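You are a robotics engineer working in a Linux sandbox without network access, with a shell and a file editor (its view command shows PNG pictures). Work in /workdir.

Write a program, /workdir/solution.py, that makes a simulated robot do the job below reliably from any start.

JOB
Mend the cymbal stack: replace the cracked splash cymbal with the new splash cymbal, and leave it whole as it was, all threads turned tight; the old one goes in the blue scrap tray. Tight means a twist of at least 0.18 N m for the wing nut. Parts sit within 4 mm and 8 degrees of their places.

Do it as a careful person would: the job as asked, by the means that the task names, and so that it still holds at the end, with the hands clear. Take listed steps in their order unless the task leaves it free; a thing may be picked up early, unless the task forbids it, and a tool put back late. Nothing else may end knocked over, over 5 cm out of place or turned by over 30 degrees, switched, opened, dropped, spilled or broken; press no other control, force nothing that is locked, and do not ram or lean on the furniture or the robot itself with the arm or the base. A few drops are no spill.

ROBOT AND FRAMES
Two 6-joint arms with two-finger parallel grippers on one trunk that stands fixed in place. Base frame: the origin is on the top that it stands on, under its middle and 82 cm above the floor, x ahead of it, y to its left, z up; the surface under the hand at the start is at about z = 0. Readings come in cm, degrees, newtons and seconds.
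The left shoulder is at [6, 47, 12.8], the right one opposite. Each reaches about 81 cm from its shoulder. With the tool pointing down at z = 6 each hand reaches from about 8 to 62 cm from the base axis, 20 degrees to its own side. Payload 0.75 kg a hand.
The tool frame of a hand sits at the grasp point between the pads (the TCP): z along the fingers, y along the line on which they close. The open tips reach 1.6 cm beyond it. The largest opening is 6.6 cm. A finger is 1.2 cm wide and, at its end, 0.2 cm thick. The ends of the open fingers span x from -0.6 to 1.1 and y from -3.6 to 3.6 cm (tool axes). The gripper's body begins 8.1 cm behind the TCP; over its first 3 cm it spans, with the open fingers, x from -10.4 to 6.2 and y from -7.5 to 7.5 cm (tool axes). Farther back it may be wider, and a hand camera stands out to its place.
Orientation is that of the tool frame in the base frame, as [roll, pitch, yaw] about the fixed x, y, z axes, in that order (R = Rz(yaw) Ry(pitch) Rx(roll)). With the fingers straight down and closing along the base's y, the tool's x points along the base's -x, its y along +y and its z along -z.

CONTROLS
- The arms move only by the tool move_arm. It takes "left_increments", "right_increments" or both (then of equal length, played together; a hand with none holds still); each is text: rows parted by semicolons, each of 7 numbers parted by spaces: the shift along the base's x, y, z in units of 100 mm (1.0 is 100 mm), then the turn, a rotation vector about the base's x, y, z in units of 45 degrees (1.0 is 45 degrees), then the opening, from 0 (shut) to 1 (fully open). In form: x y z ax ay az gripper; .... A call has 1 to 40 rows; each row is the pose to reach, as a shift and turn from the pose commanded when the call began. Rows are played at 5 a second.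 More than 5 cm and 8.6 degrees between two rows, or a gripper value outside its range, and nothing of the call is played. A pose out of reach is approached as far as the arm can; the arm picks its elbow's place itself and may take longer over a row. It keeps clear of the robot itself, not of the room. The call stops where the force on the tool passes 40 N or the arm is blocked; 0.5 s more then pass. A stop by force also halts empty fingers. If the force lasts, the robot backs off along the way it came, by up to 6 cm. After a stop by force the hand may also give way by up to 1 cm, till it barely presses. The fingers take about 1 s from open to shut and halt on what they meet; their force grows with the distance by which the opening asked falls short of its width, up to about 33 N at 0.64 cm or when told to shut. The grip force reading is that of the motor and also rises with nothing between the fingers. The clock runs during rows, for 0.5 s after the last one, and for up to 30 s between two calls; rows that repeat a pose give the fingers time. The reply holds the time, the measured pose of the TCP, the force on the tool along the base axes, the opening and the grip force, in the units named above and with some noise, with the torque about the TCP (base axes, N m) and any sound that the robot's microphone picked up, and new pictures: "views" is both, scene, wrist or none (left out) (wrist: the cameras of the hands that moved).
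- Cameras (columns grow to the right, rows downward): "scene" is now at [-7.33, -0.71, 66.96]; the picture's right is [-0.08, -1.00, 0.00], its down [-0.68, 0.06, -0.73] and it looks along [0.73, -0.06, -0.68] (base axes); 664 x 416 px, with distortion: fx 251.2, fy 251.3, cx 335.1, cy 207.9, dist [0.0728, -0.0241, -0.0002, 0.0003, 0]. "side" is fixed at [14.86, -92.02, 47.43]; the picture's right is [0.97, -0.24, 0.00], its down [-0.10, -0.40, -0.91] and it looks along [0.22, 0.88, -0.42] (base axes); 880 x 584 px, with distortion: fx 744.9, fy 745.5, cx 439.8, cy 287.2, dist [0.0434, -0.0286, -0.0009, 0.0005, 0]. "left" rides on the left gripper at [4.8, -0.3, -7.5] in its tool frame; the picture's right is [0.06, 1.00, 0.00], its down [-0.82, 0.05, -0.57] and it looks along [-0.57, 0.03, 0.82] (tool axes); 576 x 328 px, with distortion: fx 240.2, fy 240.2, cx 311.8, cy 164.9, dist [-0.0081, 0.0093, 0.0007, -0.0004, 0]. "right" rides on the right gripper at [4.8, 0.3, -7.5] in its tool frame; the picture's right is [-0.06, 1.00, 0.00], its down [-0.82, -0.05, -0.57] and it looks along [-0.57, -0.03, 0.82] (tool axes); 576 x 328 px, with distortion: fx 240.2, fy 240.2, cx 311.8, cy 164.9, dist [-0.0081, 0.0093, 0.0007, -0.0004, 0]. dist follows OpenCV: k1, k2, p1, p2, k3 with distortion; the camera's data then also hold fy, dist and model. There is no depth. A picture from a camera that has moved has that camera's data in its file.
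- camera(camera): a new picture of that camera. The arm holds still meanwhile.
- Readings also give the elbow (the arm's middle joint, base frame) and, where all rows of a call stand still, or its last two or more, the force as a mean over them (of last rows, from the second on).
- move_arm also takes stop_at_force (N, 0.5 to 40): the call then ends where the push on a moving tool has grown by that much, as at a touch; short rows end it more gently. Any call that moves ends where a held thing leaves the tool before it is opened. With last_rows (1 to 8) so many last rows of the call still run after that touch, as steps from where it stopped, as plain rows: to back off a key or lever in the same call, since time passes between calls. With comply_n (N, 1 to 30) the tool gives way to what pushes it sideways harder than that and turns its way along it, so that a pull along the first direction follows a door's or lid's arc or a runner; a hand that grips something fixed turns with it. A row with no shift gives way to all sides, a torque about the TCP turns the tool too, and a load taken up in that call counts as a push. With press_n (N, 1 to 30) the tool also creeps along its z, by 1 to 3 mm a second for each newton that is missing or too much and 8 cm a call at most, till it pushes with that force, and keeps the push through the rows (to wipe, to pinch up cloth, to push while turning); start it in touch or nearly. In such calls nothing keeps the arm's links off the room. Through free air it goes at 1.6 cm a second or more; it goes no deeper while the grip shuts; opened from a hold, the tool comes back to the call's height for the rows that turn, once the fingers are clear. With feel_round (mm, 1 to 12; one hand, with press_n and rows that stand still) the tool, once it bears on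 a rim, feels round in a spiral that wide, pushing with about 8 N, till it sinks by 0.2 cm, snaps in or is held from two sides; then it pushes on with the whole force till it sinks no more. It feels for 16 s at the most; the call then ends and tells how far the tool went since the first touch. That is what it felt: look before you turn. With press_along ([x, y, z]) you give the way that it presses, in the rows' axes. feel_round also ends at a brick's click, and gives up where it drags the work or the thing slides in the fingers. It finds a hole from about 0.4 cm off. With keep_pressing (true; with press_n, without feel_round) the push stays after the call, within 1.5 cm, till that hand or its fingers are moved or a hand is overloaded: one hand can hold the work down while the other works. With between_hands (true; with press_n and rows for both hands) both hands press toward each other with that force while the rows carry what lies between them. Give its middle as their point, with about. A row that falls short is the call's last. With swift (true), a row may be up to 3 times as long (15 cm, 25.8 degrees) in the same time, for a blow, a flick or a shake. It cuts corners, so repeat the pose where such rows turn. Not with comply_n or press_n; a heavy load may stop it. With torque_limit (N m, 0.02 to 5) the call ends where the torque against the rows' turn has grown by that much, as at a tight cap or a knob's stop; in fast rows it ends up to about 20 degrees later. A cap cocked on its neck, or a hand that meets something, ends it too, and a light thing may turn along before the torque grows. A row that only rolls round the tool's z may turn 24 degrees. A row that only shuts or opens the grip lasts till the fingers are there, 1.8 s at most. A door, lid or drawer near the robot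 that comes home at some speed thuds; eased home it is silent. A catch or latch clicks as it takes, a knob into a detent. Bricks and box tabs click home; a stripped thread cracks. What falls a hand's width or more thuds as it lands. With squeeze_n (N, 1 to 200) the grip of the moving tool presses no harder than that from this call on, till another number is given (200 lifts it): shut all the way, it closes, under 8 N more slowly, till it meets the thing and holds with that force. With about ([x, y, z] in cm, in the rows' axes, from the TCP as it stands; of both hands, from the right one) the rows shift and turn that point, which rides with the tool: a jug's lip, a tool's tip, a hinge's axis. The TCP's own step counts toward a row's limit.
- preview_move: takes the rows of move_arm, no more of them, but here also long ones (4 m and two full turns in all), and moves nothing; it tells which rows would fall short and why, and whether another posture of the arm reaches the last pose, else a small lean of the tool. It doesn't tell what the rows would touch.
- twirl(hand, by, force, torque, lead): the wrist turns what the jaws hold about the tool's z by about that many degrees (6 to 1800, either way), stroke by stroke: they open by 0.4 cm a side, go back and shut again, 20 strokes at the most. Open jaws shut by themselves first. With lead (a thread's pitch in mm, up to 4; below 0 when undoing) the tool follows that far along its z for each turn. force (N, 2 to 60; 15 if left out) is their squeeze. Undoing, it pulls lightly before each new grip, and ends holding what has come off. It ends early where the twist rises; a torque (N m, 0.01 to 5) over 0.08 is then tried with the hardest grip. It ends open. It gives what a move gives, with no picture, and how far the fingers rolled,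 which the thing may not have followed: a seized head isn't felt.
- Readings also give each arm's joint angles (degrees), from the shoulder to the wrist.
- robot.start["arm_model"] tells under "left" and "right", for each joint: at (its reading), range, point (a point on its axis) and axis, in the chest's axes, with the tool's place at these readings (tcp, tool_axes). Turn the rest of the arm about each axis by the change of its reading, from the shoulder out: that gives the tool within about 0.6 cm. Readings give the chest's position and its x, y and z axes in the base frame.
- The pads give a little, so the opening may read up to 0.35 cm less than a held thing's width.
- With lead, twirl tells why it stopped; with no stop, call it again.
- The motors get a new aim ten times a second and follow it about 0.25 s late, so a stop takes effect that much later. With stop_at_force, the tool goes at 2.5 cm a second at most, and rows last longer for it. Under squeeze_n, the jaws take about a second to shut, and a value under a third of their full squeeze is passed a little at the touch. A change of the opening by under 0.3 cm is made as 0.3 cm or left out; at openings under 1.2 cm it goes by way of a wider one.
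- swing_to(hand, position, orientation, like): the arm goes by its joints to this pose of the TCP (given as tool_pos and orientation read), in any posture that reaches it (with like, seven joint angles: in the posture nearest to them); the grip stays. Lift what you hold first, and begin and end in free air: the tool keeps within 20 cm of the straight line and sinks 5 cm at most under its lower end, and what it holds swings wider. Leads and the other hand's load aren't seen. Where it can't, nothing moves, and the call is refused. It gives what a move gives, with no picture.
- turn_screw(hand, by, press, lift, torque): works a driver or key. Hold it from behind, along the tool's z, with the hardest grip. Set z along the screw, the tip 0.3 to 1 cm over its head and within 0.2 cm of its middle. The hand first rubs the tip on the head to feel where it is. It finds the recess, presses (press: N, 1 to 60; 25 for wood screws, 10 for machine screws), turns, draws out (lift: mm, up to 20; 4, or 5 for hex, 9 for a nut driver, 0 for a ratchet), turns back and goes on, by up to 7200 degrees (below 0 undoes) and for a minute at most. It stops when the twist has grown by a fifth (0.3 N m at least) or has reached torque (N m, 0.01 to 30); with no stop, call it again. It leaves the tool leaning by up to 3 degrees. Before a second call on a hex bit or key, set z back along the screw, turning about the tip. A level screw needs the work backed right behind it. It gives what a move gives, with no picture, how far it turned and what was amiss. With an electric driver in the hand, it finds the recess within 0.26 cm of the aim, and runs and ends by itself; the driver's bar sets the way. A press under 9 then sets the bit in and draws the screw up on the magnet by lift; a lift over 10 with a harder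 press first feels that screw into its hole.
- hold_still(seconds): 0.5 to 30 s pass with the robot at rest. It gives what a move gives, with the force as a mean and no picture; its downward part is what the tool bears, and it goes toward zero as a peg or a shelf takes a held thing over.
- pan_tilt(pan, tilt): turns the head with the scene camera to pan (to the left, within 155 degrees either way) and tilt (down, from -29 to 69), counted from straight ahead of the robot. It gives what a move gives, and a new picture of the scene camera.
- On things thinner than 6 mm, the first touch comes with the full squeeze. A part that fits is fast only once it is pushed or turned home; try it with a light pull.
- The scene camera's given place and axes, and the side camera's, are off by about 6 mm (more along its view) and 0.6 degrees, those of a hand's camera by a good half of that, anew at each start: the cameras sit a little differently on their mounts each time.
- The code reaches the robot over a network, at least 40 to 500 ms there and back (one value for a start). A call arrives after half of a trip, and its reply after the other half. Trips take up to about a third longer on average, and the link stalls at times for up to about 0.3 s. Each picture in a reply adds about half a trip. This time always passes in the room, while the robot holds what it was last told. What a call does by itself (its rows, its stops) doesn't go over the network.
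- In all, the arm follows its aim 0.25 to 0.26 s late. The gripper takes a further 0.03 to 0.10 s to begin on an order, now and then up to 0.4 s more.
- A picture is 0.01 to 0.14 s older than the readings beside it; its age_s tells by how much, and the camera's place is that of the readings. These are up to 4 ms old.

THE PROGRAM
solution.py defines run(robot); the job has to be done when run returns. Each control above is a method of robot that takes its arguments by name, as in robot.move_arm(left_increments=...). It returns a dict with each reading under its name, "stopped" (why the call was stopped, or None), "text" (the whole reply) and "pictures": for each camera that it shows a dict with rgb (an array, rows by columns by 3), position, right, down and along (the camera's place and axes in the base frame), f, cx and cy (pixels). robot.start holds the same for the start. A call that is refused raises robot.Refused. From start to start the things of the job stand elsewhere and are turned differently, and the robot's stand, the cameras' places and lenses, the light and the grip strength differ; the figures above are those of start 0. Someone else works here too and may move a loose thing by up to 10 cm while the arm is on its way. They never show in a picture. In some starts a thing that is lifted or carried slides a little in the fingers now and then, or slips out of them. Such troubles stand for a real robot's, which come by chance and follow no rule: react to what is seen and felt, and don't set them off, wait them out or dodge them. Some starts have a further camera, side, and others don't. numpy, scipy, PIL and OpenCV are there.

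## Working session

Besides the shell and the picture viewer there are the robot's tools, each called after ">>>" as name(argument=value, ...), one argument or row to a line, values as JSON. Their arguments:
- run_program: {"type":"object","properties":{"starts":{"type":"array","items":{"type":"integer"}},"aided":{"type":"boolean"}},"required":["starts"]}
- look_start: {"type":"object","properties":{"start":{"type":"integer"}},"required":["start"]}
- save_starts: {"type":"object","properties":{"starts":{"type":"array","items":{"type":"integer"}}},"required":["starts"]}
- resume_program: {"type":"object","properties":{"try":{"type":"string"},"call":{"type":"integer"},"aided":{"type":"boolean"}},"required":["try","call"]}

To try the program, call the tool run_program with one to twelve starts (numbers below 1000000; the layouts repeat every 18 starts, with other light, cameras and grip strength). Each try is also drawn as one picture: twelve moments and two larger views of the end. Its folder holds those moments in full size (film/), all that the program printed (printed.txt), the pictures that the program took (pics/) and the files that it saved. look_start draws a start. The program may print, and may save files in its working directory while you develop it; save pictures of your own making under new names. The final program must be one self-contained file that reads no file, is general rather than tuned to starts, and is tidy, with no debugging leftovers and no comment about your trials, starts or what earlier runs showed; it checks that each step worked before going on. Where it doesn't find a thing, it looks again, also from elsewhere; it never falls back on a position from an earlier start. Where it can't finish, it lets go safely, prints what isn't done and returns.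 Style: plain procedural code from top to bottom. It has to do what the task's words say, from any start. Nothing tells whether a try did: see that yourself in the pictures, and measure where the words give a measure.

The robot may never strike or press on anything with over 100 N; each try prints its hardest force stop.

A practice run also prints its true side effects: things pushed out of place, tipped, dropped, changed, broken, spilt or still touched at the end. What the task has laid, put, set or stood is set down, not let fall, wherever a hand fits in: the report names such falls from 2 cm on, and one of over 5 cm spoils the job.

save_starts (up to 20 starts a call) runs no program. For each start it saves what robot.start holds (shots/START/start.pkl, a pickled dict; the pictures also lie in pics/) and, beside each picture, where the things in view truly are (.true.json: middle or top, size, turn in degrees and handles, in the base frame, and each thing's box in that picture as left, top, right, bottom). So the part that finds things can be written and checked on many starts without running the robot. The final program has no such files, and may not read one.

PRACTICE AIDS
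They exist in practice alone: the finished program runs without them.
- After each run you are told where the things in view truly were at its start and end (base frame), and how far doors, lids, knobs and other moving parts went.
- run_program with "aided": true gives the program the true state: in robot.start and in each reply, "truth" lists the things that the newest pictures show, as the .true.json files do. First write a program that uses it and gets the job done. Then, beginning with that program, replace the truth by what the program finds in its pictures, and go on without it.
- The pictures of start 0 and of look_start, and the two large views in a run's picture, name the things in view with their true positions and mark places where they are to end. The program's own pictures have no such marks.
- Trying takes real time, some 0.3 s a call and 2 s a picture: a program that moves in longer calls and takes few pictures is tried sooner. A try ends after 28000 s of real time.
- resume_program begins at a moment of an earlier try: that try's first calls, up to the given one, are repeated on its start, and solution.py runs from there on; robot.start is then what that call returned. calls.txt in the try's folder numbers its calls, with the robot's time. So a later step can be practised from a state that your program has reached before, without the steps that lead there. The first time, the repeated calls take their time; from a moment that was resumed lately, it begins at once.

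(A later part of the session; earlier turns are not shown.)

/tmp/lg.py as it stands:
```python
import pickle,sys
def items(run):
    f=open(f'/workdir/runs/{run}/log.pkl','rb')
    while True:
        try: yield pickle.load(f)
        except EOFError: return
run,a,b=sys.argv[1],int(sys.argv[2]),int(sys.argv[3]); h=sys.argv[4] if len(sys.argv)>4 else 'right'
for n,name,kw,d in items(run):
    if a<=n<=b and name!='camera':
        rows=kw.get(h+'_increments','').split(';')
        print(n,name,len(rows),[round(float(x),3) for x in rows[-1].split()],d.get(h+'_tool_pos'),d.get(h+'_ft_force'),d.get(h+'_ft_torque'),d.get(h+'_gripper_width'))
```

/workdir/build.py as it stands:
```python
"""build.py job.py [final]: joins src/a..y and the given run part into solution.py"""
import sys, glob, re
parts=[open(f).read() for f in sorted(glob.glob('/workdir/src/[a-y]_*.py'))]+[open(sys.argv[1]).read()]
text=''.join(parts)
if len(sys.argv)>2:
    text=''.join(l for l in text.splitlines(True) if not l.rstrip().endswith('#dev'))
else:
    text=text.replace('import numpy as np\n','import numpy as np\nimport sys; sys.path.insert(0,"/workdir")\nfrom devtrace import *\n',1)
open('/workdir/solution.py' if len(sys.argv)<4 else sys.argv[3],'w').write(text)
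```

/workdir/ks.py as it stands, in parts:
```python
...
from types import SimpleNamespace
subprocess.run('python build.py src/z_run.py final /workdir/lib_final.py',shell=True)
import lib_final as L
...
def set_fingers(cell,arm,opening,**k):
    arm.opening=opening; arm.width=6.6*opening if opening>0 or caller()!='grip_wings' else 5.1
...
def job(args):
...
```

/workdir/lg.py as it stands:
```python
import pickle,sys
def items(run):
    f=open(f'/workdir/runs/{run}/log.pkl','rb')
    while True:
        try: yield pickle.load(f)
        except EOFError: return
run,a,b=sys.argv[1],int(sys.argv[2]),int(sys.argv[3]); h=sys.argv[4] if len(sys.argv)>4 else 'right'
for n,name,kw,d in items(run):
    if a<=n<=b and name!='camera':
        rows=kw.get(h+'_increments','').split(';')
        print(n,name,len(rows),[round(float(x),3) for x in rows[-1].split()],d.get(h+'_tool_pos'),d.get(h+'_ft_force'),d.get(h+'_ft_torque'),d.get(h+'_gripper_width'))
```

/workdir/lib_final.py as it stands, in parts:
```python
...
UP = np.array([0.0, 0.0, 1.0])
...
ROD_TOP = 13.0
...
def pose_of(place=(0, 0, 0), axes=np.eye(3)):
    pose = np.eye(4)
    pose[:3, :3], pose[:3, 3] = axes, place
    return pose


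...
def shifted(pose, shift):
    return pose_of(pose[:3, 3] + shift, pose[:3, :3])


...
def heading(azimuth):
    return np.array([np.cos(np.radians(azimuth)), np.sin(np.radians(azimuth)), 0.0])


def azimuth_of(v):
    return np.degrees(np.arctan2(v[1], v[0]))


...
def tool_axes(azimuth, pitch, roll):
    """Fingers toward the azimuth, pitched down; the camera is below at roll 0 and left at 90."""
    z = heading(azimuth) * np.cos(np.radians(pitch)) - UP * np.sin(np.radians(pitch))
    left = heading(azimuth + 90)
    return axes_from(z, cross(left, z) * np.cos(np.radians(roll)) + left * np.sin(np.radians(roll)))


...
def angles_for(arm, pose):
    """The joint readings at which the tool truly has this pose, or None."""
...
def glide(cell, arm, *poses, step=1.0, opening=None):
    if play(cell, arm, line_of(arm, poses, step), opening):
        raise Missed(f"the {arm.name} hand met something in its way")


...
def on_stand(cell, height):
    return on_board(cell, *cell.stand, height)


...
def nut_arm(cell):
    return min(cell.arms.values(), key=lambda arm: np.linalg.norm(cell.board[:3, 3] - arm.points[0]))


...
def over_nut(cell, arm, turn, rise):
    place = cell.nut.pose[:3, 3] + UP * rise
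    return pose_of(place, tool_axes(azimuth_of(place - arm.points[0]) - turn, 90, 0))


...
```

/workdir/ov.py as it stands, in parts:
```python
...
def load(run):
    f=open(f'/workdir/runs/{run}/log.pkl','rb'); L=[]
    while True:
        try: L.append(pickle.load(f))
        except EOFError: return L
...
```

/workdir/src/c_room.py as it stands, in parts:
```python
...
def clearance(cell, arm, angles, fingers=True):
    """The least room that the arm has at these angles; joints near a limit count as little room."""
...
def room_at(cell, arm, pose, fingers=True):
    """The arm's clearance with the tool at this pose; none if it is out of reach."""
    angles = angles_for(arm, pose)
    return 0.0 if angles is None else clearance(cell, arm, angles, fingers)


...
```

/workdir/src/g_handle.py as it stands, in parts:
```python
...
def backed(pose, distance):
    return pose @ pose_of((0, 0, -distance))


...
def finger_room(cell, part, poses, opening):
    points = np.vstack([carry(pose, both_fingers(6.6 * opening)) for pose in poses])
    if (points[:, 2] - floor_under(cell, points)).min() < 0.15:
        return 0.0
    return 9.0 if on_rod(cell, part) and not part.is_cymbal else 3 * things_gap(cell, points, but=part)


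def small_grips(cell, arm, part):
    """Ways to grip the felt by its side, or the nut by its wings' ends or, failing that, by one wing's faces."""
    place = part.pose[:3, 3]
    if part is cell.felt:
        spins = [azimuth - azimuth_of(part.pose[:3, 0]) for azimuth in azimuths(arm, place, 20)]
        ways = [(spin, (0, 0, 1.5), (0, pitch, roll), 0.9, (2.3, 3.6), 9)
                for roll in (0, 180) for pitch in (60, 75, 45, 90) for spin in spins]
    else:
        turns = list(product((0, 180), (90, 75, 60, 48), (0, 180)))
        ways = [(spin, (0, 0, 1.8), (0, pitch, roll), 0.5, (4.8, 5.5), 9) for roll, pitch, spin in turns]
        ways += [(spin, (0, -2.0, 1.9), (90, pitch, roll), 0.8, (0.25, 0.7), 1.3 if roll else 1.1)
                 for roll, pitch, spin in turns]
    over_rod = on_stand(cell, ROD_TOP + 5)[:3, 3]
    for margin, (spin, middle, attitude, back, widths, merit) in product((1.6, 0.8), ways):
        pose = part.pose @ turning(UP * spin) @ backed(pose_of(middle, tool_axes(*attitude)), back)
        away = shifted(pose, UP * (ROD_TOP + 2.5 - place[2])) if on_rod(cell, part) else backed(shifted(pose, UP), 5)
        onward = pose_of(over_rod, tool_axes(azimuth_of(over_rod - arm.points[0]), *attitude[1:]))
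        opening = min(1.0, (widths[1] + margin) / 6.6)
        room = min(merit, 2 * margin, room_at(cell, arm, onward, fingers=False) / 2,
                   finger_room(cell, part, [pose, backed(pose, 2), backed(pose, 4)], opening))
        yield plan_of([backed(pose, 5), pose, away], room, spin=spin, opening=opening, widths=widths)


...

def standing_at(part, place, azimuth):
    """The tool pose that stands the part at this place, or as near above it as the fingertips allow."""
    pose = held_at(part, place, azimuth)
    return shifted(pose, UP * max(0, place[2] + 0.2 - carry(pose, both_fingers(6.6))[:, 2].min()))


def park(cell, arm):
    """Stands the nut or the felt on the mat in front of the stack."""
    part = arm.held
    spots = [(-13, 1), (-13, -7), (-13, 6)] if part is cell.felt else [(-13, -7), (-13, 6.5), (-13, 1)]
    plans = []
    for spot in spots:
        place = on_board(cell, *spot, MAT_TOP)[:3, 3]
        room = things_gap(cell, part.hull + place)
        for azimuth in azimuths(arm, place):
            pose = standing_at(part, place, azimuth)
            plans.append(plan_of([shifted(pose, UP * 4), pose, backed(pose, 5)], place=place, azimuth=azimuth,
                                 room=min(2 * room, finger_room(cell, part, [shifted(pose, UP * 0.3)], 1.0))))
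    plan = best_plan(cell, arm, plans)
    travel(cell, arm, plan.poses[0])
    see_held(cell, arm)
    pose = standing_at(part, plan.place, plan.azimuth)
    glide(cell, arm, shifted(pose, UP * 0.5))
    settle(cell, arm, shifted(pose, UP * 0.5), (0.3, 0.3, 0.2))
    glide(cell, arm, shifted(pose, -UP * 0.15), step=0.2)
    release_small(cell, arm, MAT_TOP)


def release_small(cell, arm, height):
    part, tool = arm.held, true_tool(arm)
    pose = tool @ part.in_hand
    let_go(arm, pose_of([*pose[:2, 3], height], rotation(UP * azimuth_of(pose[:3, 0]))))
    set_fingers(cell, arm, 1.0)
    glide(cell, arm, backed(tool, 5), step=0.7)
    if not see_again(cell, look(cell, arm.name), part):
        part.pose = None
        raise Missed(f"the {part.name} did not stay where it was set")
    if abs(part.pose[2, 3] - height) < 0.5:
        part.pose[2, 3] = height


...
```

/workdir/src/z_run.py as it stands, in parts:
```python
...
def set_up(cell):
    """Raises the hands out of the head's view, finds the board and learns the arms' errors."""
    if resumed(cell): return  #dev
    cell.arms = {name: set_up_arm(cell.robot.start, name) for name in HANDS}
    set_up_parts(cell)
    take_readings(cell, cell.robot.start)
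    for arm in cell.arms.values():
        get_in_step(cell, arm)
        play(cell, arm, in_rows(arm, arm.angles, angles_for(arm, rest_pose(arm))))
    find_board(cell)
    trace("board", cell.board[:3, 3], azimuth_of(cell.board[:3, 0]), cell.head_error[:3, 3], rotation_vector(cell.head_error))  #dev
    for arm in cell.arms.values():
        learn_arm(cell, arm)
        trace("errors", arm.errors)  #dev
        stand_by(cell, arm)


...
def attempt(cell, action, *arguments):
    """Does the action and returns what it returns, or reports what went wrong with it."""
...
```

```bash
cd /workdir && cat > /tmp/c.py <<'E'
import sys; sys.path.insert(0,'/workdir')
import ks, numpy as np
L=ks.L
rb=ks.real_best
def dbg(cell,arm,plans,enough=2.5):
    plans=list(plans)
    try: return rb(cell,arm,plans,enough)
    except L.Missed:
        p=arm.held; print('in hand',p.in_hand[:3,3],'axis',p.in_hand[:3,2],'pitch',np.degrees(np.arcsin(-p.in_hand[2,2])),'board',cell.board[:3,3],'err',arm.errors[:9])
        for pl in plans[:5]+plans[24:27]: print([round(L.room_at(cell,arm,q,False),1) for q in pl.poses],round(pl.room,1),pl.poses[1][:3,3])
        raise SystemExit
ks.real_best=dbg
for s in (19,25,54):
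    try:
        import contextlib
        ks.contextlib=type('x',(),{'redirect_stdout':staticmethod(lambda o:contextlib.nullcontext())})
        ks.job((s,'s'))
    except SystemExit: pass
E
python /tmp/c.py
```

```text
in hand [1.21 0.   2.02] axis [-0.43 -0.   -0.9 ] pitch 64.66644486046597 board [38.11 -9.5   0.  ] err [-0.74  0.67 -1.45  1.78 -1.12  1.26  0.31 -0.54  0.16]
[0.0, np.float64(5.8), np.float64(10.6)] 9.0 [38.23 -9.7  10.65]
[0.0, np.float64(5.8), np.float64(10.6)] 9.0 [38.19 -9.72 10.65]
[0.0, np.float64(5.8), np.float64(10.6)] 9.0 [38.26 -9.68 10.65]
[0.0, np.float64(5.8), np.float64(10.6)] 9.0 [38.15 -9.73 10.65]
[0.0, np.float64(5.8), np.float64(10.6)] 9.0 [38.29 -9.65 10.65]
[0.0, 0.0, 0.0] 9.0 [38.23 -9.3  10.65]
[0.0, 0.0, 0.0] 9.0 [37.89 -9.46 10.65]
[0.0, 0.0, 0.0] 9.0 [38.2  -9.29 10.65]
in hand [0.8  0.   1.93] axis [-0.4  -0.   -0.92] pitch 66.2716242923981 board [ 38.48 -10.     0.  ] err [-2.73  0.02  0.93  3.13 -1.07  4.46  1.36 -0.16 -0.05]
[0.0, np.float64(5.6), np.float64(10.4)] 9.0 [38.46 -9.97 10.39]
[0.0, np.float64(5.6), np.float64(10.0)] 9.0 [38.46 -9.96 10.39]
[0.0, np.float64(5.6), np.float64(9.8)] 9.0 [38.45 -9.97 10.39]
[0.0, np.float64(5.6), np.float64(8.2)] 9.0 [38.47 -9.96 10.39]
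[0.0, np.float64(5.6), np.float64(7.6)] 9.0 [38.45 -9.98 10.39]
[0.0, 0.0, 0.0] 9.0 [ 38.46 -10.04  10.39]
[0.0, 0.0, 0.0] 9.0 [ 38.52 -10.01  10.39]
[0.0, 0.0, 0.0] 9.0 [ 38.46 -10.04  10.39]
in hand [0.53 0.   1.61] axis [-0.58  0.   -0.82] pitch 54.64588774416461 board [27.81 -0.1   0.  ] err [ 1.18 -1.13  1.13  0.75 -0.68  1.64  1.12  0.96  0.1 ]
[np.float64(3.2), np.float64(-0.5), np.float64(2.3)] -0.7 [14.71  0.24  2.94]
[np.float64(3.0), np.float64(0.1), np.float64(3.2)] -0.2 [14.59  0.28  2.94]
[np.float64(4.8), np.float64(1.1), np.float64(5.0)] -0.9 [14.84  0.24  2.94]
[np.float64(2.8), np.float64(-1.0), np.float64(1.9)] 0.5 [14.48  0.35  2.94]
[np.float64(3.1), np.float64(0.6), np.float64(4.1)] -1.0 [14.97  0.27  2.94]
[np.float64(1.0), np.float64(-3.5), np.float64(0.7)] -0.6 [14.8  -7.75  2.94]
[np.float64(4.4), np.float64(1.7), np.float64(4.8)] -0.6 [14.68 -7.71  2.94]
[np.float64(3.7), np.float64(0.8), np.float64(4.0)] -0.6 [14.93 -7.76  2.94]
```

```bash
cd /workdir && python - <<'E'
def sub(f,a,b,n=1):
    s=open(f).read(); assert s.count(a)>=1,(f,a); assert n!=1 or s.count(a)==1,(f,a,s.count(a)); open(f,'w').write(s.replace(a,b))
g='src/g_handle.py'
sub(g,'''    over_rod = on_stand(cell, ROD_TOP + 5)[:3, 3]
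''','''    outward = azimuth_of(cell.board[:3, 3] - arm.points[0])
''')
sub(g,'''        onward = pose_of(over_rod, tool_axes(azimuth_of(over_rod - arm.points[0]), *attitude[1:]))
''','''        past_rod = pose_of(on_stand(cell, ROD_TOP + 5)[:3, 3] + 3 * heading(outward), tool_axes(outward, *attitude[1:]))
''')
sub(g,"room_at(cell, arm, onward, fingers=False) / 2,","1.5 + room_at(cell, arm, past_rod, fingers=False),")
sub(g,"finger_room(cell, part, [shifted(pose, UP * 0.3)], 1.0))))","finger_room(cell, part, [shifted(pose, UP * 0.3)], loose(arm)))))")
sub(g,'''def standing_at(''','''def loose(arm):
    """The opening that frees the part in the fingers."""
    return min(1.0, (arm.width + 2.2) / 6.6)


def standing_at(''')
sub(g,'''    set_fingers(cell, arm, 1.0)
    glide(cell, arm, backed(tool, 5), step=0.7)
''','''    set_fingers(cell, arm, loose(arm))
    glide(cell, arm, backed(tool, 5), step=0.7)
''')
sub('src/z_run.py','''            for arm in cell.arms.values():
                attempt(cell, back_off, arm)
''','''            for arm in cell.arms.values():
                attempt(cell, back_off, arm)
                if arm.held in (cell.nut, cell.felt):
                    attempt(cell, park, arm)
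''')
E
python ks.py 144 s 2>&1 | cut -c1-230
```

```text
27 [38.3 -5. ] done {'Setback: the right arm cannot follow a line that the step needs.': 1} []
141 [38.3 -5. ] too many steps went wrong {'Setback: the right arm has no room for the next move.': 1, 'Setback: the right arm finds no clear way.': 15} ['put_on_rod:wing']
learn                    n 288 room [10. 10. 10. 10.] cpu max 0.0
park:wing                n 145 room [1.92 2.2  2.27 2.44] cpu max 0.1
pick_cymbal:bell         n 144 room [1.56 1.57 1.62 1.88] cpu max 0.5
stand_by:bell            n 288 room [3.12 3.28 3.67 4.39] cpu max 0.0
pick_small:red           n 288 room [1.92 2.51 2.7  3.2 ] cpu max 0.8
park:red                 n 144 room [1.02 1.1  1.48 3.2 ] cpu max 0.2
pick_cymbal:cracked      n 144 room [3.19 3.19 3.19 3.19] cpu max 0.0
lay_in_tray:cracked      n 288 room [1.1  1.3  1.3  1.54] cpu max 0.2
hand_over:bell           n 144 room [5.85 6.78 7.02 7.39] cpu max 0.0
pick_cymbal:new          n 144 room [1.38 1.38 1.38 1.38] cpu max 0.4
put_on_rod:new           n 144 room [1.81 2.14 2.21 2.37] cpu max 0.2
put_on_rod:red           n 144 room [3.64 4.59 4.65 5.88] cpu max 0.0
put_on_rod:bell          n 144 room [2.12 2.12 2.12 2.84] cpu max 0.1
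pick_small:wing          n 145 room [1.5  2.45 2.54 3.2 ] cpu max 0.2
put_on_rod:wing          n 145 room [0.   8.19 8.57 8.85] cpu max 0.2
```

```bash
cd /workdir && cat > /tmp/c.py <<'E'
import sys; sys.path.insert(0,'/workdir')
import ks, numpy as np, contextlib
L=ks.L
rb=ks.real_best
def dbg(cell,arm,plans,enough=2.5):
    plans=list(plans)
    try:
        r=rb(cell,arm,plans,enough); print('plan',sys._getframe(2).f_code.co_name,arm.name,round(r.room,2),{k:v for k,v in vars(r).items() if np.isscalar(v)},'pitch',round(np.degrees(np.arcsin(-r.poses[1][2,2]))) if len(r.poses)>1 else ''); return r
    except L.Missed:
        p=arm.held; print('in hand',p.in_hand[:3,3],'axis',p.in_hand[:3,2],'pitch',np.degrees(np.arcsin(-p.in_hand[2,2])),'board',cell.board[:3,3],'err',arm.errors[:9])
        for pl in plans[:5]+plans[24:27]: print([float(round(L.room_at(cell,arm,q,False),1)) for q in pl.poses],round(pl.room,1),pl.poses[1][:3,3],L.angles_for(arm,pl.poses[0]))
        raise
ks.real_best=dbg
rr=L.route
def route(cell,arm,goal):
    r=rr(cell,arm,goal)
    if r is None: print('no route',sys._getframe(2).f_code.co_name,arm.angles,goal,L.clearance(cell,arm,arm.angles),L.clearance(cell,arm,goal),arm.opening,arm.held and arm.held.name); raise SystemExit
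    return r
L.route=route
ks.contextlib=type('x',(),{'redirect_stdout':staticmethod(lambda o:contextlib.nullcontext())})
for s in sys.argv[2:]:
    try: ks.job((int(s),sys.argv[1]))
    except SystemExit: pass
E
python /tmp/c.py s 141 | tail -16
```

```text
plan put_on_rod right 8.85 {'room': np.float64(8.854040886616081)} pitch 75
Setback: the right arm finds no clear way.
Setback: the right arm finds no clear way.
Setback: the right arm finds no clear way.
Setback: the right arm finds no clear way.
Setback: the right arm finds no clear way.
Setback: the right arm finds no clear way.
Setback: the right arm finds no clear way.
Setback: the right arm finds no clear way.
Setback: the right arm finds no clear way.
Setback: the right arm finds no clear way.
Setback: the right arm finds no clear way.
Setback: the right arm finds no clear way.
Setback: the right arm finds no clear way.
Setback: the right arm finds no clear way.
Setback: the right arm finds no clear way.
```

```bash
cd /workdir && python /tmp/c.py s 141 | grep -v "clear way" | tail -16 | cut -c1-200; grep -n "def best_plan" -A18 src/g_handle.py | head -5
```

```text
plan put_on_rod left 5.88 {'room': np.float64(5.878741562028324)} pitch 60
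plan put_on_rod right 2.73 {'room': np.float64(2.733177749640879)} pitch 8
plan pick_small right 3.2 {'room': 3.2, 'spin': 0, 'opening': 1.0} pitch 75
in hand [0.6 0.  1.8] axis [-0.03  0.   -1.  ] pitch 88.1258305417199 board [37.72 -4.11  0.  ] err [ 1.33  1.24 -0.56  6.34 -1.75  0.29 -0.76 -1.39 -0.19]
[1.3, 8.4, -0.2] -0.2 [38.05 -3.68 13.48] [ 52.56  47.28  22.67  -6.66 109.11  -0.06]
[1.3, 8.4, -0.2] -0.2 [38.12 -3.74 13.48] [ 52.58  47.3   22.64  -6.99 109.15   9.86]
[1.3, 8.4, -0.2] -0.2 [37.97 -3.63 13.48] [ 52.54  47.3   22.64  -6.32 109.15  -9.97]
[1.3, 8.4, -0.4] -0.4 [38.17 -3.81 13.48] [ 52.59  47.34  22.55  -7.31 109.28  19.77]
[1.3, 8.4, -0.4] -0.4 [37.88 -3.59 13.48] [ 52.52  47.34  22.56  -6.   109.27 -19.89]
[-0.3, 8.4, 0.0] -0.3 [37.19 -4.05 13.48] [  52.46   49.01   19.31   -4.94  113.47 -119.54]
[-0.6, 8.4, 0.0] -0.6 [37.85 -4.64 13.48] [ 52.64  49.23  18.88  -8.16 113.96 129.46]
[-0.5, 8.4, 0.0] -0.5 [37.18 -4.14 13.48] [  52.47   49.22   18.9    -5.13  113.94 -129.59]
Setback: the right arm has no room for the next move.
plan park right 2.02 {'room': np.float64(2.0197216991036435), 'azimuth': np.float64(182.4389097686297)} pitch 88
plan pick_small right 3.2 {'room': 3.2, 'spin': 180, 'opening': 1.0} pitch 75
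plan put_on_rod right 8.85 {'room': np.float64(8.854040886616081)} pitch 75
7:def best_plan(cell, arm, plans, enough=2.5):
8-    """The first of these plans whose tool poses all leave enough room, else the roomiest."""
9-    best = plan_of([], 0.6)
10-    for plan in plans:
11-        path = []
```

```bash
cd /workdir && python - <<'E'
import glob,pickle,numpy as np
np.set_printoptions(precision=2,suppress=True,linewidth=200)
import lib_final as L
from types import SimpleNamespace
E=[]
for r in sorted(glob.glob('runs/05[68]_start*')+glob.glob('runs/063_start*')):
    f=sorted(glob.glob(r+'/c_[56][0-9]_*.pkl'))
    if not f: continue
    c=SimpleNamespace(**pickle.load(open(f[0],'rb'))[1])
    for a in c.arms.values(): E.append(a.errors)
    a=L.nut_arm(c); z=[h for h in np.arange(2,16,.1) if L.angles_for(a,L.over_nut(c,a,0,h)) is not None]
    print(r[5:],c.board[:2,3],a.name,'max rise %.1f'%max(z),'elbow',L.angles_for(a,L.over_nut(c,a,0,max(z)))[2].round(1), a.points[0])
E=np.array(E); print(E.mean(0)); print(E.std(0)); print(np.abs(E).max(0)); print(L.ERROR_SIZE)
E
```

```text
056_start1 [38.38 10.09] left max rise 15.9 elbow 31.7 [ 5.99 47.    8.  ]
056_start10 [32.68 -4.76] right max rise 15.0 elbow 14.7 [  6.02 -47.02   8.  ]
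056_start14 [33.69  4.65] left max rise 15.6 elbow 15.6 [ 5.97 47.    8.02]
056_start2 [27.87  0.59] left max rise 14.1 elbow 14.5 [ 5.98 47.    8.  ]
056_start3 [38.45 -5.4 ] right max rise 11.6 elbow 15.7 [  6.02 -47.     8.  ]
056_start4 [29.03  0.2 ] left max rise 12.6 elbow 13.6 [ 6.   47.    8.01]
058_start0 [38.27 -9.73] right max rise 15.7 elbow 17.0 [  6.01 -46.99   7.99]
058_start15 [39.13 -4.21] right max rise 11.7 elbow 13.3 [  6.02 -46.99   8.  ]
058_start16 [33.61 -5.44] right max rise 15.6 elbow 13.8 [  5.99 -47.     8.02]
058_start17 [33.35  5.13] left max rise 15.8 elbow 14.9 [ 6.   47.    8.01]
058_start20 [28.48  0.31] left max rise 14.2 elbow 12.5 [ 5.97 46.99  7.99]
058_start21 [37.42 -4.8 ] right max rise 11.7 elbow 14.2 [  6.01 -47.01   8.01]
058_start22 [27.69 -0.49] right max rise 12.9 elbow 12.8 [  6.02 -46.99   8.03]
058_start23 [28.53 -0.5 ] right max rise 12.9 elbow 15.0 [  5.99 -47.     7.99]
058_start24 [28.11 -0.44] right max rise 13.5 elbow 12.1 [  6.03 -46.98   8.01]
058_start25 [28.09 -0.76] right max rise 13.0 elbow 12.3 [  5.99 -47.     7.98]
058_start26 [28.29  0.02] left max rise 12.9 elbow 15.7 [ 6.   47.02  8.01]
058_start27 [29.23  0.1 ] left max rise 12.2 elbow 14.6 [ 6.01 47.01  8.01]
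063_start100 [33.48 -5.08] right max rise 15.0 elbow 14.5 [  6.02 -46.98   7.99]
063_start107 [32.59  4.97] left max rise 15.8 elbow 13.0 [ 6.01 47.    8.01]
[-0.04 -0.   -0.11  0.07 -0.09 -0.04 -0.09  0.07 -0.07 -0.08  0.03  0.04  0.03 -0.02 -0.02 -0.08  0.01]
[0.88 0.29 0.24 2.6  1.65 2.12 0.71 0.38 0.04 0.21 0.25 0.27 0.19 0.3  0.18 0.2  0.07]
[2.21 0.76 0.74 6.7  3.98 5.66 1.58 1.21 0.18 0.55 0.61 0.8  0.33 0.63 0.43 0.56 0.16]
[1.2  1.   1.   3.   2.   2.   0.7  0.7  0.3  0.4  0.4  0.3  0.3  0.3  0.35 0.35 0.35]
```

```bash
cd /workdir && ./mk
```

```text
(no output)
```

>>> resume_program(
  try="063_start107",
  call=190,
  aided=true,
)

```text
start 107: the program ran to its end; ended at 1116 s after 284 calls; force stops 0; side effects: none; picture: runs/064_start107/film.png
truly, at the start (base frame, cm): new splash cymbal middle [34.3, 31.0, 5.4], turned -90.0 degrees; bell cymbal middle [33.3, 5.0, 10.0], turned -90.0 degrees; wing nut middle [33.3, 5.0, 12.4], turned -90.0 degrees; cracked splash cymbal middle [33.3, 5.0, 7.2], turned -90.0 degrees; scrap top [30.8, -20.0, 1.2], turned -90.0 degrees; cymbal stand middle [33.3, 5.0, 6.9], turned -90.0 degrees; cymbal board middle [30.8, 4.5, 3.8], turned -90.0 degrees; blue scrap tray middle [30.8, -20.0, 2.2], turned -90.0 degrees; cymbal leaflet middle [56.4, 4.1, 13.3], turned -90.0 degrees
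truly, at the end (base frame, cm): new splash cymbal middle [33.2, 5.1, 7.2], turned -108.0 degrees; bell cymbal middle [33.4, 5.1, 10.0], turned -129.0 degrees; wing nut middle [33.3, 5.0, 12.3], turned 126.0 degrees; cracked splash cymbal middle [31.4, -19.0, 2.4], turned -62.0 degrees; scrap top [30.8, -20.0, 1.2], turned -90.0 degrees; blue scrap tray middle [30.8, -20.0, 2.2], turned -90.0 degrees; cymbal stand middle [33.3, 5.0, 6.9], turned -90.0 degrees; cymbal board middle [30.8, 4.5, 3.8], turned -90.0 degrees
Done: the new splash is on the stack, the wing nut is tight, the cracked splash is in the tray.
```

>>> run_program(
  starts=[112,113,114,115,116,117,118,119,120,121,122,123],
  aided=true,
)

```text
start 112: the program ran to its end; ended at 1008 s after 471 calls; force stops 0; side effects: none; picture: runs/065_start112/film.png
truly, at the start (base frame, cm): new splash cymbal middle [29.3, 26.0, 5.4], turned -90.0 degrees; bell cymbal middle [28.3, 0.0, 10.0], turned -90.0 degrees; wing nut middle [28.3, 0.0, 12.4], turned -90.0 degrees; cracked splash cymbal middle [28.3, 0.0, 7.2], turned -90.0 degrees; scrap top [25.8, -25.0, 1.2], turned -90.0 degrees; cymbal stand middle [28.3, 0.0, 6.9], turned -90.0 degrees; cymbal board middle [25.8, -0.5, 3.8], turned -90.0 degrees; blue scrap tray middle [25.8, -25.0, 2.2], turned -90.0 degrees; cymbal leaflet middle [52.8, 3.2, 13.3], turned -92.0 degrees
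truly, at the end (base frame, cm): new splash cymbal middle [28.3, 0.2, 7.2], turned -84.0 degrees; bell cymbal middle [28.1, 0.0, 10.0], turned -94.0 degrees; wing nut middle [28.3, 0.1, 12.3], turned 120.0 degrees; cracked splash cymbal middle [27.2, -24.1, 2.4], turned -72.0 degrees; scrap top [25.8, -25.0, 1.2], turned -90.0 degrees; blue scrap tray middle [25.8, -25.0, 2.2], turned -90.0 degrees
Done: the new splash is on the stack, the wing nut is tight, the cracked splash is in the tray.

start 113: the program ran to its end; ended at 1067 s after 491 calls; force stops 0; side effects: none; picture: runs/065_start113/film.png
truly, at the start (base frame, cm): new splash cymbal middle [29.3, 26.0, 5.4], turned -90.0 degrees; bell cymbal middle [28.3, 0.0, 10.0], turned -90.0 degrees; wing nut middle [28.3, 0.0, 12.4], turned -90.0 degrees; cracked splash cymbal middle [28.3, 0.0, 7.2], turned -90.0 degrees; scrap top [25.8, -25.0, 1.2], turned -90.0 degrees; blue scrap tray middle [25.8, -25.0, 2.2], turned -90.0 degrees; cymbal leaflet middle [51.4, 3.1, 13.3], turned -89.0 degrees; cymbal stand middle [28.3, 0.0, 6.9], turned -90.0 degrees; cymbal board middle [25.8, -0.5, 3.8], turned -90.0 degrees
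truly, at the end (base frame, cm): new splash cymbal middle [28.3, 0.1, 7.2], turned -35.0 degrees; bell cymbal middle [28.2, -0.1, 10.0], turned -96.0 degrees; wing nut middle [28.3, 0.0, 12.3], turned 119.0 degrees; cracked splash cymbal middle [27.2, -24.7, 2.4], turned -62.0 degrees; scrap top [25.8, -25.0, 1.2], turned -90.0 degrees; blue scrap tray middle [25.8, -25.0, 2.2], turned -90.0 degrees
Done: the new splash is on the stack, the wing nut is tight, the cracked splash is in the tray.

start 114: the program ran to its end; ended at 407 s after 170 calls; force stops 0; side effects: none; picture: runs/065_start114/film.png
truly, at the start (base frame, cm): new splash cymbal middle [29.3, 26.0, 5.4], turned -90.0 degrees; bell cymbal middle [28.3, 0.0, 10.0], turned -90.0 degrees; wing nut middle [28.3, 0.0, 12.4], turned -90.0 degrees; cracked splash cymbal middle [28.3, 0.0, 7.2], turned -90.0 degrees; scrap top [25.8, -25.0, 1.2], turned -90.0 degrees; blue scrap tray middle [25.8, -25.0, 2.2], turned -90.0 degrees; cymbal stand middle [28.3, 0.0, 6.9], turned -90.0 degrees; cymbal leaflet middle [51.3, -0.6, 13.3], turned -89.0 degrees; cymbal board middle [25.8, -0.5, 3.8], turned -90.0 degrees
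truly, at the end (base frame, cm): new splash cymbal middle [29.3, 26.0, 5.4], turned -90.0 degrees; bell cymbal middle [28.3, 0.0, 10.0], turned -90.0 degrees; wing nut middle [14.9, -5.0, 2.2], turned -168.0 degrees; cracked splash cymbal middle [28.3, 0.0, 7.2], turned -90.0 degrees; scrap top [25.8, -25.0, 1.2], turned -90.0 degrees; blue scrap tray middle [25.8, -25.0, 2.2], turned -90.0 degrees
Setback: the wing nut slipped out of the fingers.
Stopped, because the wing nut was not found again. Not done: the new splash is not on the rod; the wing nut is not on the rod; the cracked splash is not in the scrap tray; the wing nut is not tight.

start 115: the program ran to its end; ended at 1058 s after 497 calls; force stops 0; side effects: none; picture: runs/065_start115/film.png
truly, at the start (base frame, cm): new splash cymbal middle [29.3, 26.0, 5.4], turned -90.0 degrees; bell cymbal middle [28.3, 0.0, 10.0], turned -90.0 degrees; wing nut middle [28.3, 0.0, 12.4], turned -90.0 degrees; cracked splash cymbal middle [28.3, 0.0, 7.2], turned -90.0 degrees; scrap top [25.8, -25.0, 1.2], turned -90.0 degrees; cymbal stand middle [28.3, 0.0, 6.9], turned -90.0 degrees; cymbal board middle [25.8, -0.5, 3.8], turned -90.0 degrees; blue scrap tray middle [25.8, -25.0, 2.2], turned -90.0 degrees; cymbal leaflet middle [52.1, -6.9, 13.3], turned -90.0 degrees
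truly, at the end (base frame, cm): new splash cymbal middle [28.3, 0.0, 7.2], turned -81.0 degrees; thick felt middle [28.3, -0.2, 9.5], turned -154.0 degrees; bell cymbal middle [28.3, -0.3, 10.0], turned -109.0 degrees; wing nut middle [28.3, -0.2, 12.3], turned 61.0 degrees; cracked splash cymbal middle [27.2, -24.5, 2.4], turned -67.0 degrees; scrap top [25.8, -25.0, 1.2], turned -90.0 degrees; blue scrap tray middle [25.8, -25.0, 2.2], turned -90.0 degrees
Setback: the wing nut did not go over the rod.
Done: the new splash is on the stack, the wing nut is tight, the cracked splash is in the tray.

start 116: the program ran to its end; ended at 1064 s after 478 calls; force stops 0; side effects: none; picture: runs/065_start116/film.png
truly, at the start (base frame, cm): new splash cymbal middle [29.3, 26.0, 5.4], turned -90.0 degrees; bell cymbal middle [28.3, 0.0, 10.0], turned -90.0 degrees; wing nut middle [28.3, 0.0, 12.4], turned -90.0 degrees; cracked splash cymbal middle [28.3, 0.0, 7.2], turned -90.0 degrees; scrap top [25.8, -25.0, 1.2], turned -90.0 degrees; cymbal leaflet middle [52.1, -8.5, 13.3], turned -87.0 degrees; cymbal stand middle [28.3, 0.0, 6.9], turned -90.0 degrees; blue scrap tray middle [25.8, -25.0, 2.2], turned -90.0 degrees; cymbal board middle [25.8, -0.5, 3.8], turned -90.0 degrees
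truly, at the end (base frame, cm): new splash cymbal middle [28.3, 0.1, 7.2], turned -45.0 degrees; bell cymbal middle [28.2, 0.0, 10.0], turned -94.0 degrees; wing nut middle [28.3, 0.0, 12.3], turned 78.0 degrees; cracked splash cymbal middle [27.3, -26.2, 2.4], turned -52.0 degrees; scrap top [25.8, -25.0, 1.2], turned -90.0 degrees; blue scrap tray middle [25.8, -25.0, 2.2], turned -90.0 degrees
Done: the new splash is on the stack, the wing nut is tight, the cracked splash is in the tray.

start 117: the program ran to its end; ended at 1132 s after 477 calls; force stops 0; side effects: none; picture: runs/065_start117/film.png
truly, at the start (base frame, cm): new splash cymbal middle [29.3, 26.0, 5.4], turned -90.0 degrees; bell cymbal middle [28.3, 0.0, 10.0], turned -90.0 degrees; wing nut middle [28.3, 0.0, 12.4], turned -90.0 degrees; cracked splash cymbal middle [28.3, 0.0, 7.2], turned -90.0 degrees; scrap top [25.8, -25.0, 1.2], turned -90.0 degrees; cymbal leaflet middle [53.1, -11.0, 13.3], turned -91.0 degrees; cymbal stand middle [28.3, 0.0, 6.9], turned -90.0 degrees; blue scrap tray middle [25.8, -25.0, 2.2], turned -90.0 degrees; cymbal board middle [25.8, -0.5, 3.8], turned -90.0 degrees
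truly, at the end (base frame, cm): new splash cymbal middle [28.2, 0.1, 7.2], turned -46.0 degrees; bell cymbal middle [28.2, 0.0, 10.0], turned -94.0 degrees; wing nut middle [28.3, 0.0, 12.3], turned 119.0 degrees; cracked splash cymbal middle [27.2, -24.9, 2.4], turned -60.0 degrees; scrap top [25.8, -25.0, 1.2], turned -90.0 degrees; blue scrap tray middle [25.8, -25.0, 2.2], turned -90.0 degrees; cymbal leaflet middle [53.1, -11.0, 13.3], turned -91.0 degrees
Done: the new splash is on the stack, the wing nut is tight, the cracked splash is in the tray.

start 118: the program ran to its end; ended at 1080 s after 484 calls; force stops 0; side effects: none; picture: runs/065_start118/film.png
truly, at the start (base frame, cm): new splash cymbal middle [34.3, 21.0, 5.4], turned -90.0 degrees; bell cymbal middle [33.3, -5.0, 10.0], turned -90.0 degrees; wing nut middle [33.3, -5.0, 12.4], turned -90.0 degrees; cracked splash cymbal middle [33.3, -5.0, 7.2], turned -90.0 degrees; scrap top [30.8, -30.0, 1.2], turned -90.0 degrees; cymbal stand middle [33.3, -5.0, 6.9], turned -90.0 degrees; cymbal board middle [30.8, -5.5, 3.8], turned -90.0 degrees; blue scrap tray middle [30.8, -30.0, 2.2], turned -90.0 degrees; cymbal leaflet middle [56.6, -2.9, 13.3], turned -91.0 degrees
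truly, at the end (base frame, cm): new splash cymbal middle [33.2, -4.9, 7.2], turned -81.0 degrees; thick felt middle [33.3, -5.0, 9.5], turned -178.0 degrees; bell cymbal middle [33.2, -5.1, 10.0], turned -148.0 degrees; wing nut middle [33.2, -5.0, 12.3], turned 57.0 degrees; cracked splash cymbal middle [32.3, -30.9, 2.4], turned -54.0 degrees; scrap top [30.8, -30.0, 1.2], turned -90.0 degrees; blue scrap tray middle [30.8, -30.0, 2.2], turned -90.0 degrees; cymbal stand middle [33.2, -5.0, 6.9], turned -89.0 degrees; cymbal board middle [30.8, -5.5, 3.8], turned -90.0 degrees
Done: the new splash is on the stack, the wing nut is tight, the cracked splash is in the tray.

start 119: the program ran to its end; ended at 1117 s after 483 calls; force stops 0; side effects: none; picture: runs/065_start119/film.png
truly, at the start (base frame, cm): new splash cymbal middle [29.3, 26.0, 5.4], turned -90.0 degrees; bell cymbal middle [28.3, 0.0, 10.0], turned -90.0 degrees; wing nut middle [28.3, 0.0, 12.4], turned -90.0 degrees; cracked splash cymbal middle [28.3, 0.0, 7.2], turned -90.0 degrees; scrap top [25.8, -25.0, 1.2], turned -90.0 degrees; cymbal leaflet middle [52.2, -3.4, 13.3], turned -87.0 degrees; cymbal stand middle [28.3, 0.0, 6.9], turned -90.0 degrees; cymbal board middle [25.8, -0.5, 3.8], turned -90.0 degrees; blue scrap tray middle [25.8, -25.0, 2.2], turned -90.0 degrees
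truly, at the end (base frame, cm): new splash cymbal middle [28.2, 0.1, 7.2], turned -45.0 degrees; bell cymbal middle [28.2, 0.0, 10.0], turned -89.0 degrees; wing nut middle [28.3, 0.0, 12.3], turned 78.0 degrees; cracked splash cymbal middle [27.3, -24.9, 2.4], turned -60.0 degrees; scrap top [25.8, -25.0, 1.2], turned -90.0 degrees; blue scrap tray middle [25.8, -25.0, 2.2], turned -90.0 degrees
Done: the new splash is on the stack, the wing nut is tight, the cracked splash is in the tray.

start 120: the program ran to its end; ended at 1091 s after 482 calls; force stops 0; side effects: none; picture: runs/065_start120/film.png
truly, at the start (base frame, cm): new splash cymbal middle [29.3, 26.0, 5.4], turned -90.0 degrees; bell cymbal middle [28.3, 0.0, 10.0], turned -90.0 degrees; wing nut middle [28.3, 0.0, 12.4], turned -90.0 degrees; cracked splash cymbal middle [28.3, 0.0, 7.2], turned -90.0 degrees; scrap top [25.8, -25.0, 1.2], turned -90.0 degrees; cymbal stand middle [28.3, 0.0, 6.9], turned -90.0 degrees; cymbal leaflet middle [51.9, 0.5, 13.3], turned -91.0 degrees; cymbal board middle [25.8, -0.5, 3.8], turned -90.0 degrees; blue scrap tray middle [25.8, -25.0, 2.2], turned -90.0 degrees
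truly, at the end (base frame, cm): new splash cymbal middle [28.3, 0.0, 7.2], turned -83.0 degrees; bell cymbal middle [28.3, -0.2, 10.0], turned -105.0 degrees; wing nut middle [28.3, -0.1, 12.3], turned 120.0 degrees; cracked splash cymbal middle [26.9, -24.2, 2.4], turned -71.0 degrees; scrap top [25.8, -25.0, 1.2], turned -90.0 degrees; blue scrap tray middle [25.8, -25.0, 2.2], turned -90.0 degrees
Done: the new splash is on the stack, the wing nut is tight, the cracked splash is in the tray.

start 121: the program ran to its end; ended at 1137 s after 490 calls; force stops 0; side effects: none; picture: runs/065_start121/film.png
truly, at the start (base frame, cm): new splash cymbal middle [29.3, 26.0, 5.4], turned -90.0 degrees; bell cymbal middle [28.3, 0.0, 10.0], turned -90.0 degrees; wing nut middle [28.3, 0.0, 12.4], turned -90.0 degrees; cracked splash cymbal middle [28.3, 0.0, 7.2], turned -90.0 degrees; scrap top [25.8, -25.0, 1.2], turned -90.0 degrees; cymbal stand middle [28.3, 0.0, 6.9], turned -90.0 degrees; blue scrap tray middle [25.8, -25.0, 2.2], turned -90.0 degrees; cymbal board middle [25.8, -0.5, 3.8], turned -90.0 degrees; cymbal leaflet middle [52.6, -4.7, 13.3], turned -92.0 degrees
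truly, at the end (base frame, cm): new splash cymbal middle [28.2, 0.2, 7.2], turned -55.0 degrees; bell cymbal middle [28.1, 0.1, 10.0], turned -94.0 degrees; wing nut middle [28.3, 0.1, 12.3], turned 115.0 degrees; cracked splash cymbal middle [27.3, -25.7, 2.4], turned -54.0 degrees; scrap top [25.8, -25.0, 1.2], turned -90.0 degrees; blue scrap tray middle [25.8, -25.0, 2.2], turned -90.0 degrees
Done: the new splash is on the stack, the wing nut is tight, the cracked splash is in the tray.

start 122: the program ran to its end; ended at 1036 s after 482 calls; force stops 0; side effects: none; picture: runs/065_start122/film.png
truly, at the start (base frame, cm): new splash cymbal middle [34.3, 31.0, 5.4], turned -90.0 degrees; bell cymbal middle [33.3, 5.0, 10.0], turned -90.0 degrees; wing nut middle [33.3, 5.0, 12.4], turned -90.0 degrees; cracked splash cymbal middle [33.3, 5.0, 7.2], turned -90.0 degrees; scrap top [30.8, -20.0, 1.2], turned -90.0 degrees; blue scrap tray middle [30.8, -20.0, 2.2], turned -90.0 degrees; cymbal stand middle [33.3, 5.0, 6.9], turned -90.0 degrees; cymbal board middle [30.8, 4.5, 3.8], turned -90.0 degrees; cymbal leaflet middle [57.3, 10.3, 13.3], turned -89.0 degrees
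truly, at the end (base frame, cm): new splash cymbal middle [33.2, 5.2, 7.2], turned -77.0 degrees; bell cymbal middle [33.2, 5.1, 10.0], turned -115.0 degrees; wing nut middle [33.3, 5.1, 12.3], turned -52.0 degrees; cracked splash cymbal middle [29.5, -19.4, 2.4], turned -110.0 degrees; scrap top [30.8, -20.0, 1.2], turned -90.0 degrees; blue scrap tray middle [30.8, -20.0, 2.2], turned -90.0 degrees; cymbal stand middle [33.3, 5.1, 6.9], turned -90.0 degrees; cymbal board middle [30.8, 4.5, 3.8], turned -90.0 degrees
Setback: the wing nut is not where it was.
Done: the new splash is on the stack, the wing nut is tight, the cracked splash is in the tray.

start 123: the program ran to its end; ended at 990 s after 473 calls; force stops 0; side effects: none; picture: runs/065_start123/film.png
truly, at the start (base frame, cm): new splash cymbal middle [39.3, 21.0, 5.4], turned -90.0 degrees; bell cymbal middle [38.3, -5.0, 10.0], turned -90.0 degrees; wing nut middle [38.3, -5.0, 12.4], turned -90.0 degrees; cracked splash cymbal middle [38.3, -5.0, 7.2], turned -90.0 degrees; scrap top [35.8, -30.0, 1.2], turned -90.0 degrees; cymbal stand middle [38.3, -5.0, 6.9], turned -90.0 degrees; cymbal board middle [35.8, -5.5, 3.8], turned -90.0 degrees; blue scrap tray middle [35.8, -30.0, 2.2], turned -90.0 degrees; cymbal leaflet middle [63.4, 2.6, 13.3], turned -90.0 degrees
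truly, at the end (base frame, cm): new splash cymbal middle [38.3, -4.9, 7.2], turned -138.0 degrees; thick felt middle [38.3, -5.0, 9.5], turned -133.0 degrees; bell cymbal middle [38.3, -5.1, 10.0], turned -125.0 degrees; wing nut middle [38.3, -5.0, 12.3], turned -129.0 degrees; cracked splash cymbal middle [34.3, -30.6, 2.4], turned -125.0 degrees; scrap top [35.8, -30.0, 1.2], turned -90.0 degrees; blue scrap tray middle [35.8, -30.0, 2.2], turned -90.0 degrees; cymbal stand middle [38.3, -5.0, 6.9], turned -90.0 degrees
Done: the new splash is on the stack, the wing nut is tight, the cracked splash is in the tray.
```

```bash
cd /workdir && ./tr 065_start114 "." 190 | sed -n '/pull/,$p' | cut -c1-200 | head -60; python lg.py 065_start114 138 152 | cut -c1-200
```

```text
146 t330 pull 1.56 [-3.1  6.  -4.8]
148 t333 fit nut [-0.04 -0.11 15.72] [ 0.29 -0.01 86.42] share=0.74 n=108 miss=0.44
148 t333 fit nut [-0.04 -0.11 15.72] [ 0.31 -0.03 86.47] share=0.73 n=110 miss=0.45
148 t333 NOTE held nut true [ 0.  -0.1 17.1] tilt 0 yaw -6.00 err [-0.03 -0.02 -0.01]
148 t333 held change [-0.03 -0.09 -0.1   0.09  0.41 -1.26]
148 t333 STEP ['cracked', 'felt', 'bell'] lost [] held ['nut', None]
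148 t333 plan left {'room': (2.6461398631762947), 'azimuth': (-4.712267561308636)}
149 t336 STOPPED move_arm stopped in row 8 (left hand): the held thing left the tool; the commanded pose is now the measuone
149 t336 LOST nut 0.00 [22.74 -2.48 27.16]
149 t336 MISSED the nut slipped out of the fingers
149 t336 STEP ['cracked', 'felt', 'bell'] lost ['nut'] held [None, None]
153 t342 guesses [(0.49, [13.4, 18.0, 0.0]), (0.48, [13.7, 18.0, 0.0]), (0.45, [13.7, 18.0, 0.0]), (0.44, [13.7, 18.0, 0.0])]
153 t342 fit nut [13.39 18.03  0.  ] [0. 0. 0.] share=0.00 n=0 miss=1.00
153 t342 NOTE again nut true [-13.4  -5.    2.2] tilt 180 yaw -168.00 err [26.61 23.16 -0.83]
155 t349 guesses [(0.52, [-6.1, 14.6, 0.8]), (0.51, [-6.1, 14.9, 0.8]), (0.49, [-6.1, 14.6, 0.8]), (0.49, [-6.1, 14.6, 0.8])]
155 t349 fit nut [-6.14 14.62  0.8 ] [ 0.  0. 60.] share=0.00 n=0 miss=1.00
155 t349 NOTE again nut true [-13.4  -5.    2.2] tilt 180 yaw -168.00 err [ 7.11 19.56 -0.03]
157 t356 guesses [(0.5, [-13.1, -4.2, 0.8]), (0.48, [-13.1, -4.2, 0.8]), (0.48, [-13.1, -4.2, 0.8]), (0.47, [-13.1, -4.2, 0.8])]
157 t356 fit nut [-13.18  -4.61   0.74] [ -0.5    0.39 109.79] share=0.37 n=62 miss=0.69
157 t356 NOTE again nut true [-13.4  -5.    2.2] tilt 180 yaw -168.00 err [ 0.26  0.27 -0.09]
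159 t364 guesses [(0.47, [-15.2, -24.1, 0.8]), (0.45, [-16.7, -17.2, -0.0]), (0.43, [-15.5, -19.6, 0.8]), (0.4, [-0.9, -36.8, 0.8])]
159 t364 fit nut [-15.42 -19.76   0.73] [-0.89 -2.39 19.66] share=0.43 n=76 miss=0.68
159 t364 NOTE again nut true [-13.4  -5.    2.2] tilt 180 yaw -168.00 err [ -1.88 -14.9   -0.1 ]
162 t375 guesses [(0.51, [-11.1, 7.9, 0.8]), (0.5, [-11.1, 8.2, 0.8]), (0.5, [-11.1, 7.9, 0.8]), (0.48, [-12.6, 13.9, 0.8])]
162 t375 fit nut [-11.25   7.93   0.88] [-0.57 -0.73 18.52] share=0.47 n=89 miss=0.62
162 t375 NOTE again nut true [-13.4  -5.    2.2] tilt 180 yaw -168.00 err [ 2.05 12.83  0.05]
164 t383 guesses [(0.41, [6.2, -18.9, 1.2]), (0.41, [21.6, -11.3, -0.0]), (0.39, [6.8, -19.5, 1.2]), (0.38, [21.3, -11.0, -0.0])]
164 t383 fit nut [  6.87 -19.53   1.23] [ 0.14 -0.02 32.05] share=0.81 n=22 miss=0.40
164 t383 NOTE again nut true [-13.4  -5.    2.2] tilt 180 yaw -168.00 err [ 20.47 -14.46   0.4 ]
166 t390 guesses [(0.38, [0.5, -37.3, 0.8]), (0.38, [2.0, -37.3, 0.8]), (0.37, [-0.6, -36.4, 1.2]), (0.36, [-14.3, -19.4, 0.8])]
166 t390 fit nut [  0.58 -37.23   0.94] [-1.4   0.33 90.23] share=0.38 n=72 miss=0.64
166 t390 NOTE again nut true [-13.4  -5.    2.2] tilt 180 yaw -168.00 err [ 14.34 -32.2    0.11]
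168 t397 guesses [(0.41, [3.2, 36.7, 0.0]), (0.41, [18.6, 12.6, 0.0]), (0.4, [18.9, 11.9, 0.0]), (0.39, [3.7, 21.4, 0.8])]
168 t397 fit nut [ 3.08 36.7   0.03] [-0.43  0.83 90.53] share=0.40 n=70 miss=0.64
168 t397 NOTE again nut true [-13.4  -5.    2.2] tilt 180 yaw -168.00 err [16.12 41.75 -0.8 ]
138 move_arm 1 [] [22.75, -36.65, 30.05] [-0.4, -0.6, -0.3] [0.01, -0.01, 0.0] 6.6
139 move_arm 1 [] [22.75, -36.65, 30.05] [0.1, 0.1, 0.2] [-0.01, 0.02, -0.03] 6.6
140 move_arm 1 [] [22.75, -36.65, 30.05] [-0.2, -0.4, -0.7] [0.02, 0.0, -0.02] 6.6
141 move_arm 1 [] [22.75, -36.65, 30.05] [-0.5, 0.6, -0.2] [0.03, -0.01, -0.01] 6.6
142 move_arm 1 [] [22.75, -36.65, 30.05] [0.7, 1.0, -0.9] [0.02, 0.02, 0.0] 6.6
143 move_arm 1 [] [22.75, -36.65, 30.05] [-0.1, 0.3, 0.4] [-0.04, 0.0, -0.03] 6.6
144 move_arm 1 [] [22.75, -36.65, 30.05] [0.3, -0.7, -0.3] [0.01, 0.01, -0.04] 6.6
145 move_arm 1 [] [22.75, -36.65, 30.05] [-0.3, -0.2, 0.2] [-0.01, -0.02, 0.0] 6.6
146 move_arm 1 [] [22.75, -36.65, 30.05] [1.0, -1.4, -0.8] [-0.03, 0.0, 0.01] 6.6
147 move_arm 1 [] [22.75, -36.65, 30.05] [-0.9, -0.7, -0.8] [-0.02, 0.01, -0.01] 6.6
149 move_arm 1 [] [22.75, -36.65, 30.05] [-0.5, -0.7, -0.5] [-0.02, 0.02, 0.01] 6.6
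150 move_arm 1 [] [22.75, -36.65, 30.05] [-0.1, -0.8, 0.1] [-0.01, 0.01, 0.02] 6.6
151 move_arm 2 [0.0, 0.0, 0.0, 0.0, 0.0, 0.0, 1.0] [22.75, -36.65, 30.05] [-0.4, 0.7, -0.5] [-0.01, -0.01, 0.01] 6.6
152 move_arm 14 [-0.613, 2.183, -1.587, 0.296, -0.518, 1.494, 1.0] [16.77, -14.84, 14.13] [0.8, 0.2, 4.0] [-0.19, 0.02, -0.01] 6.6
```

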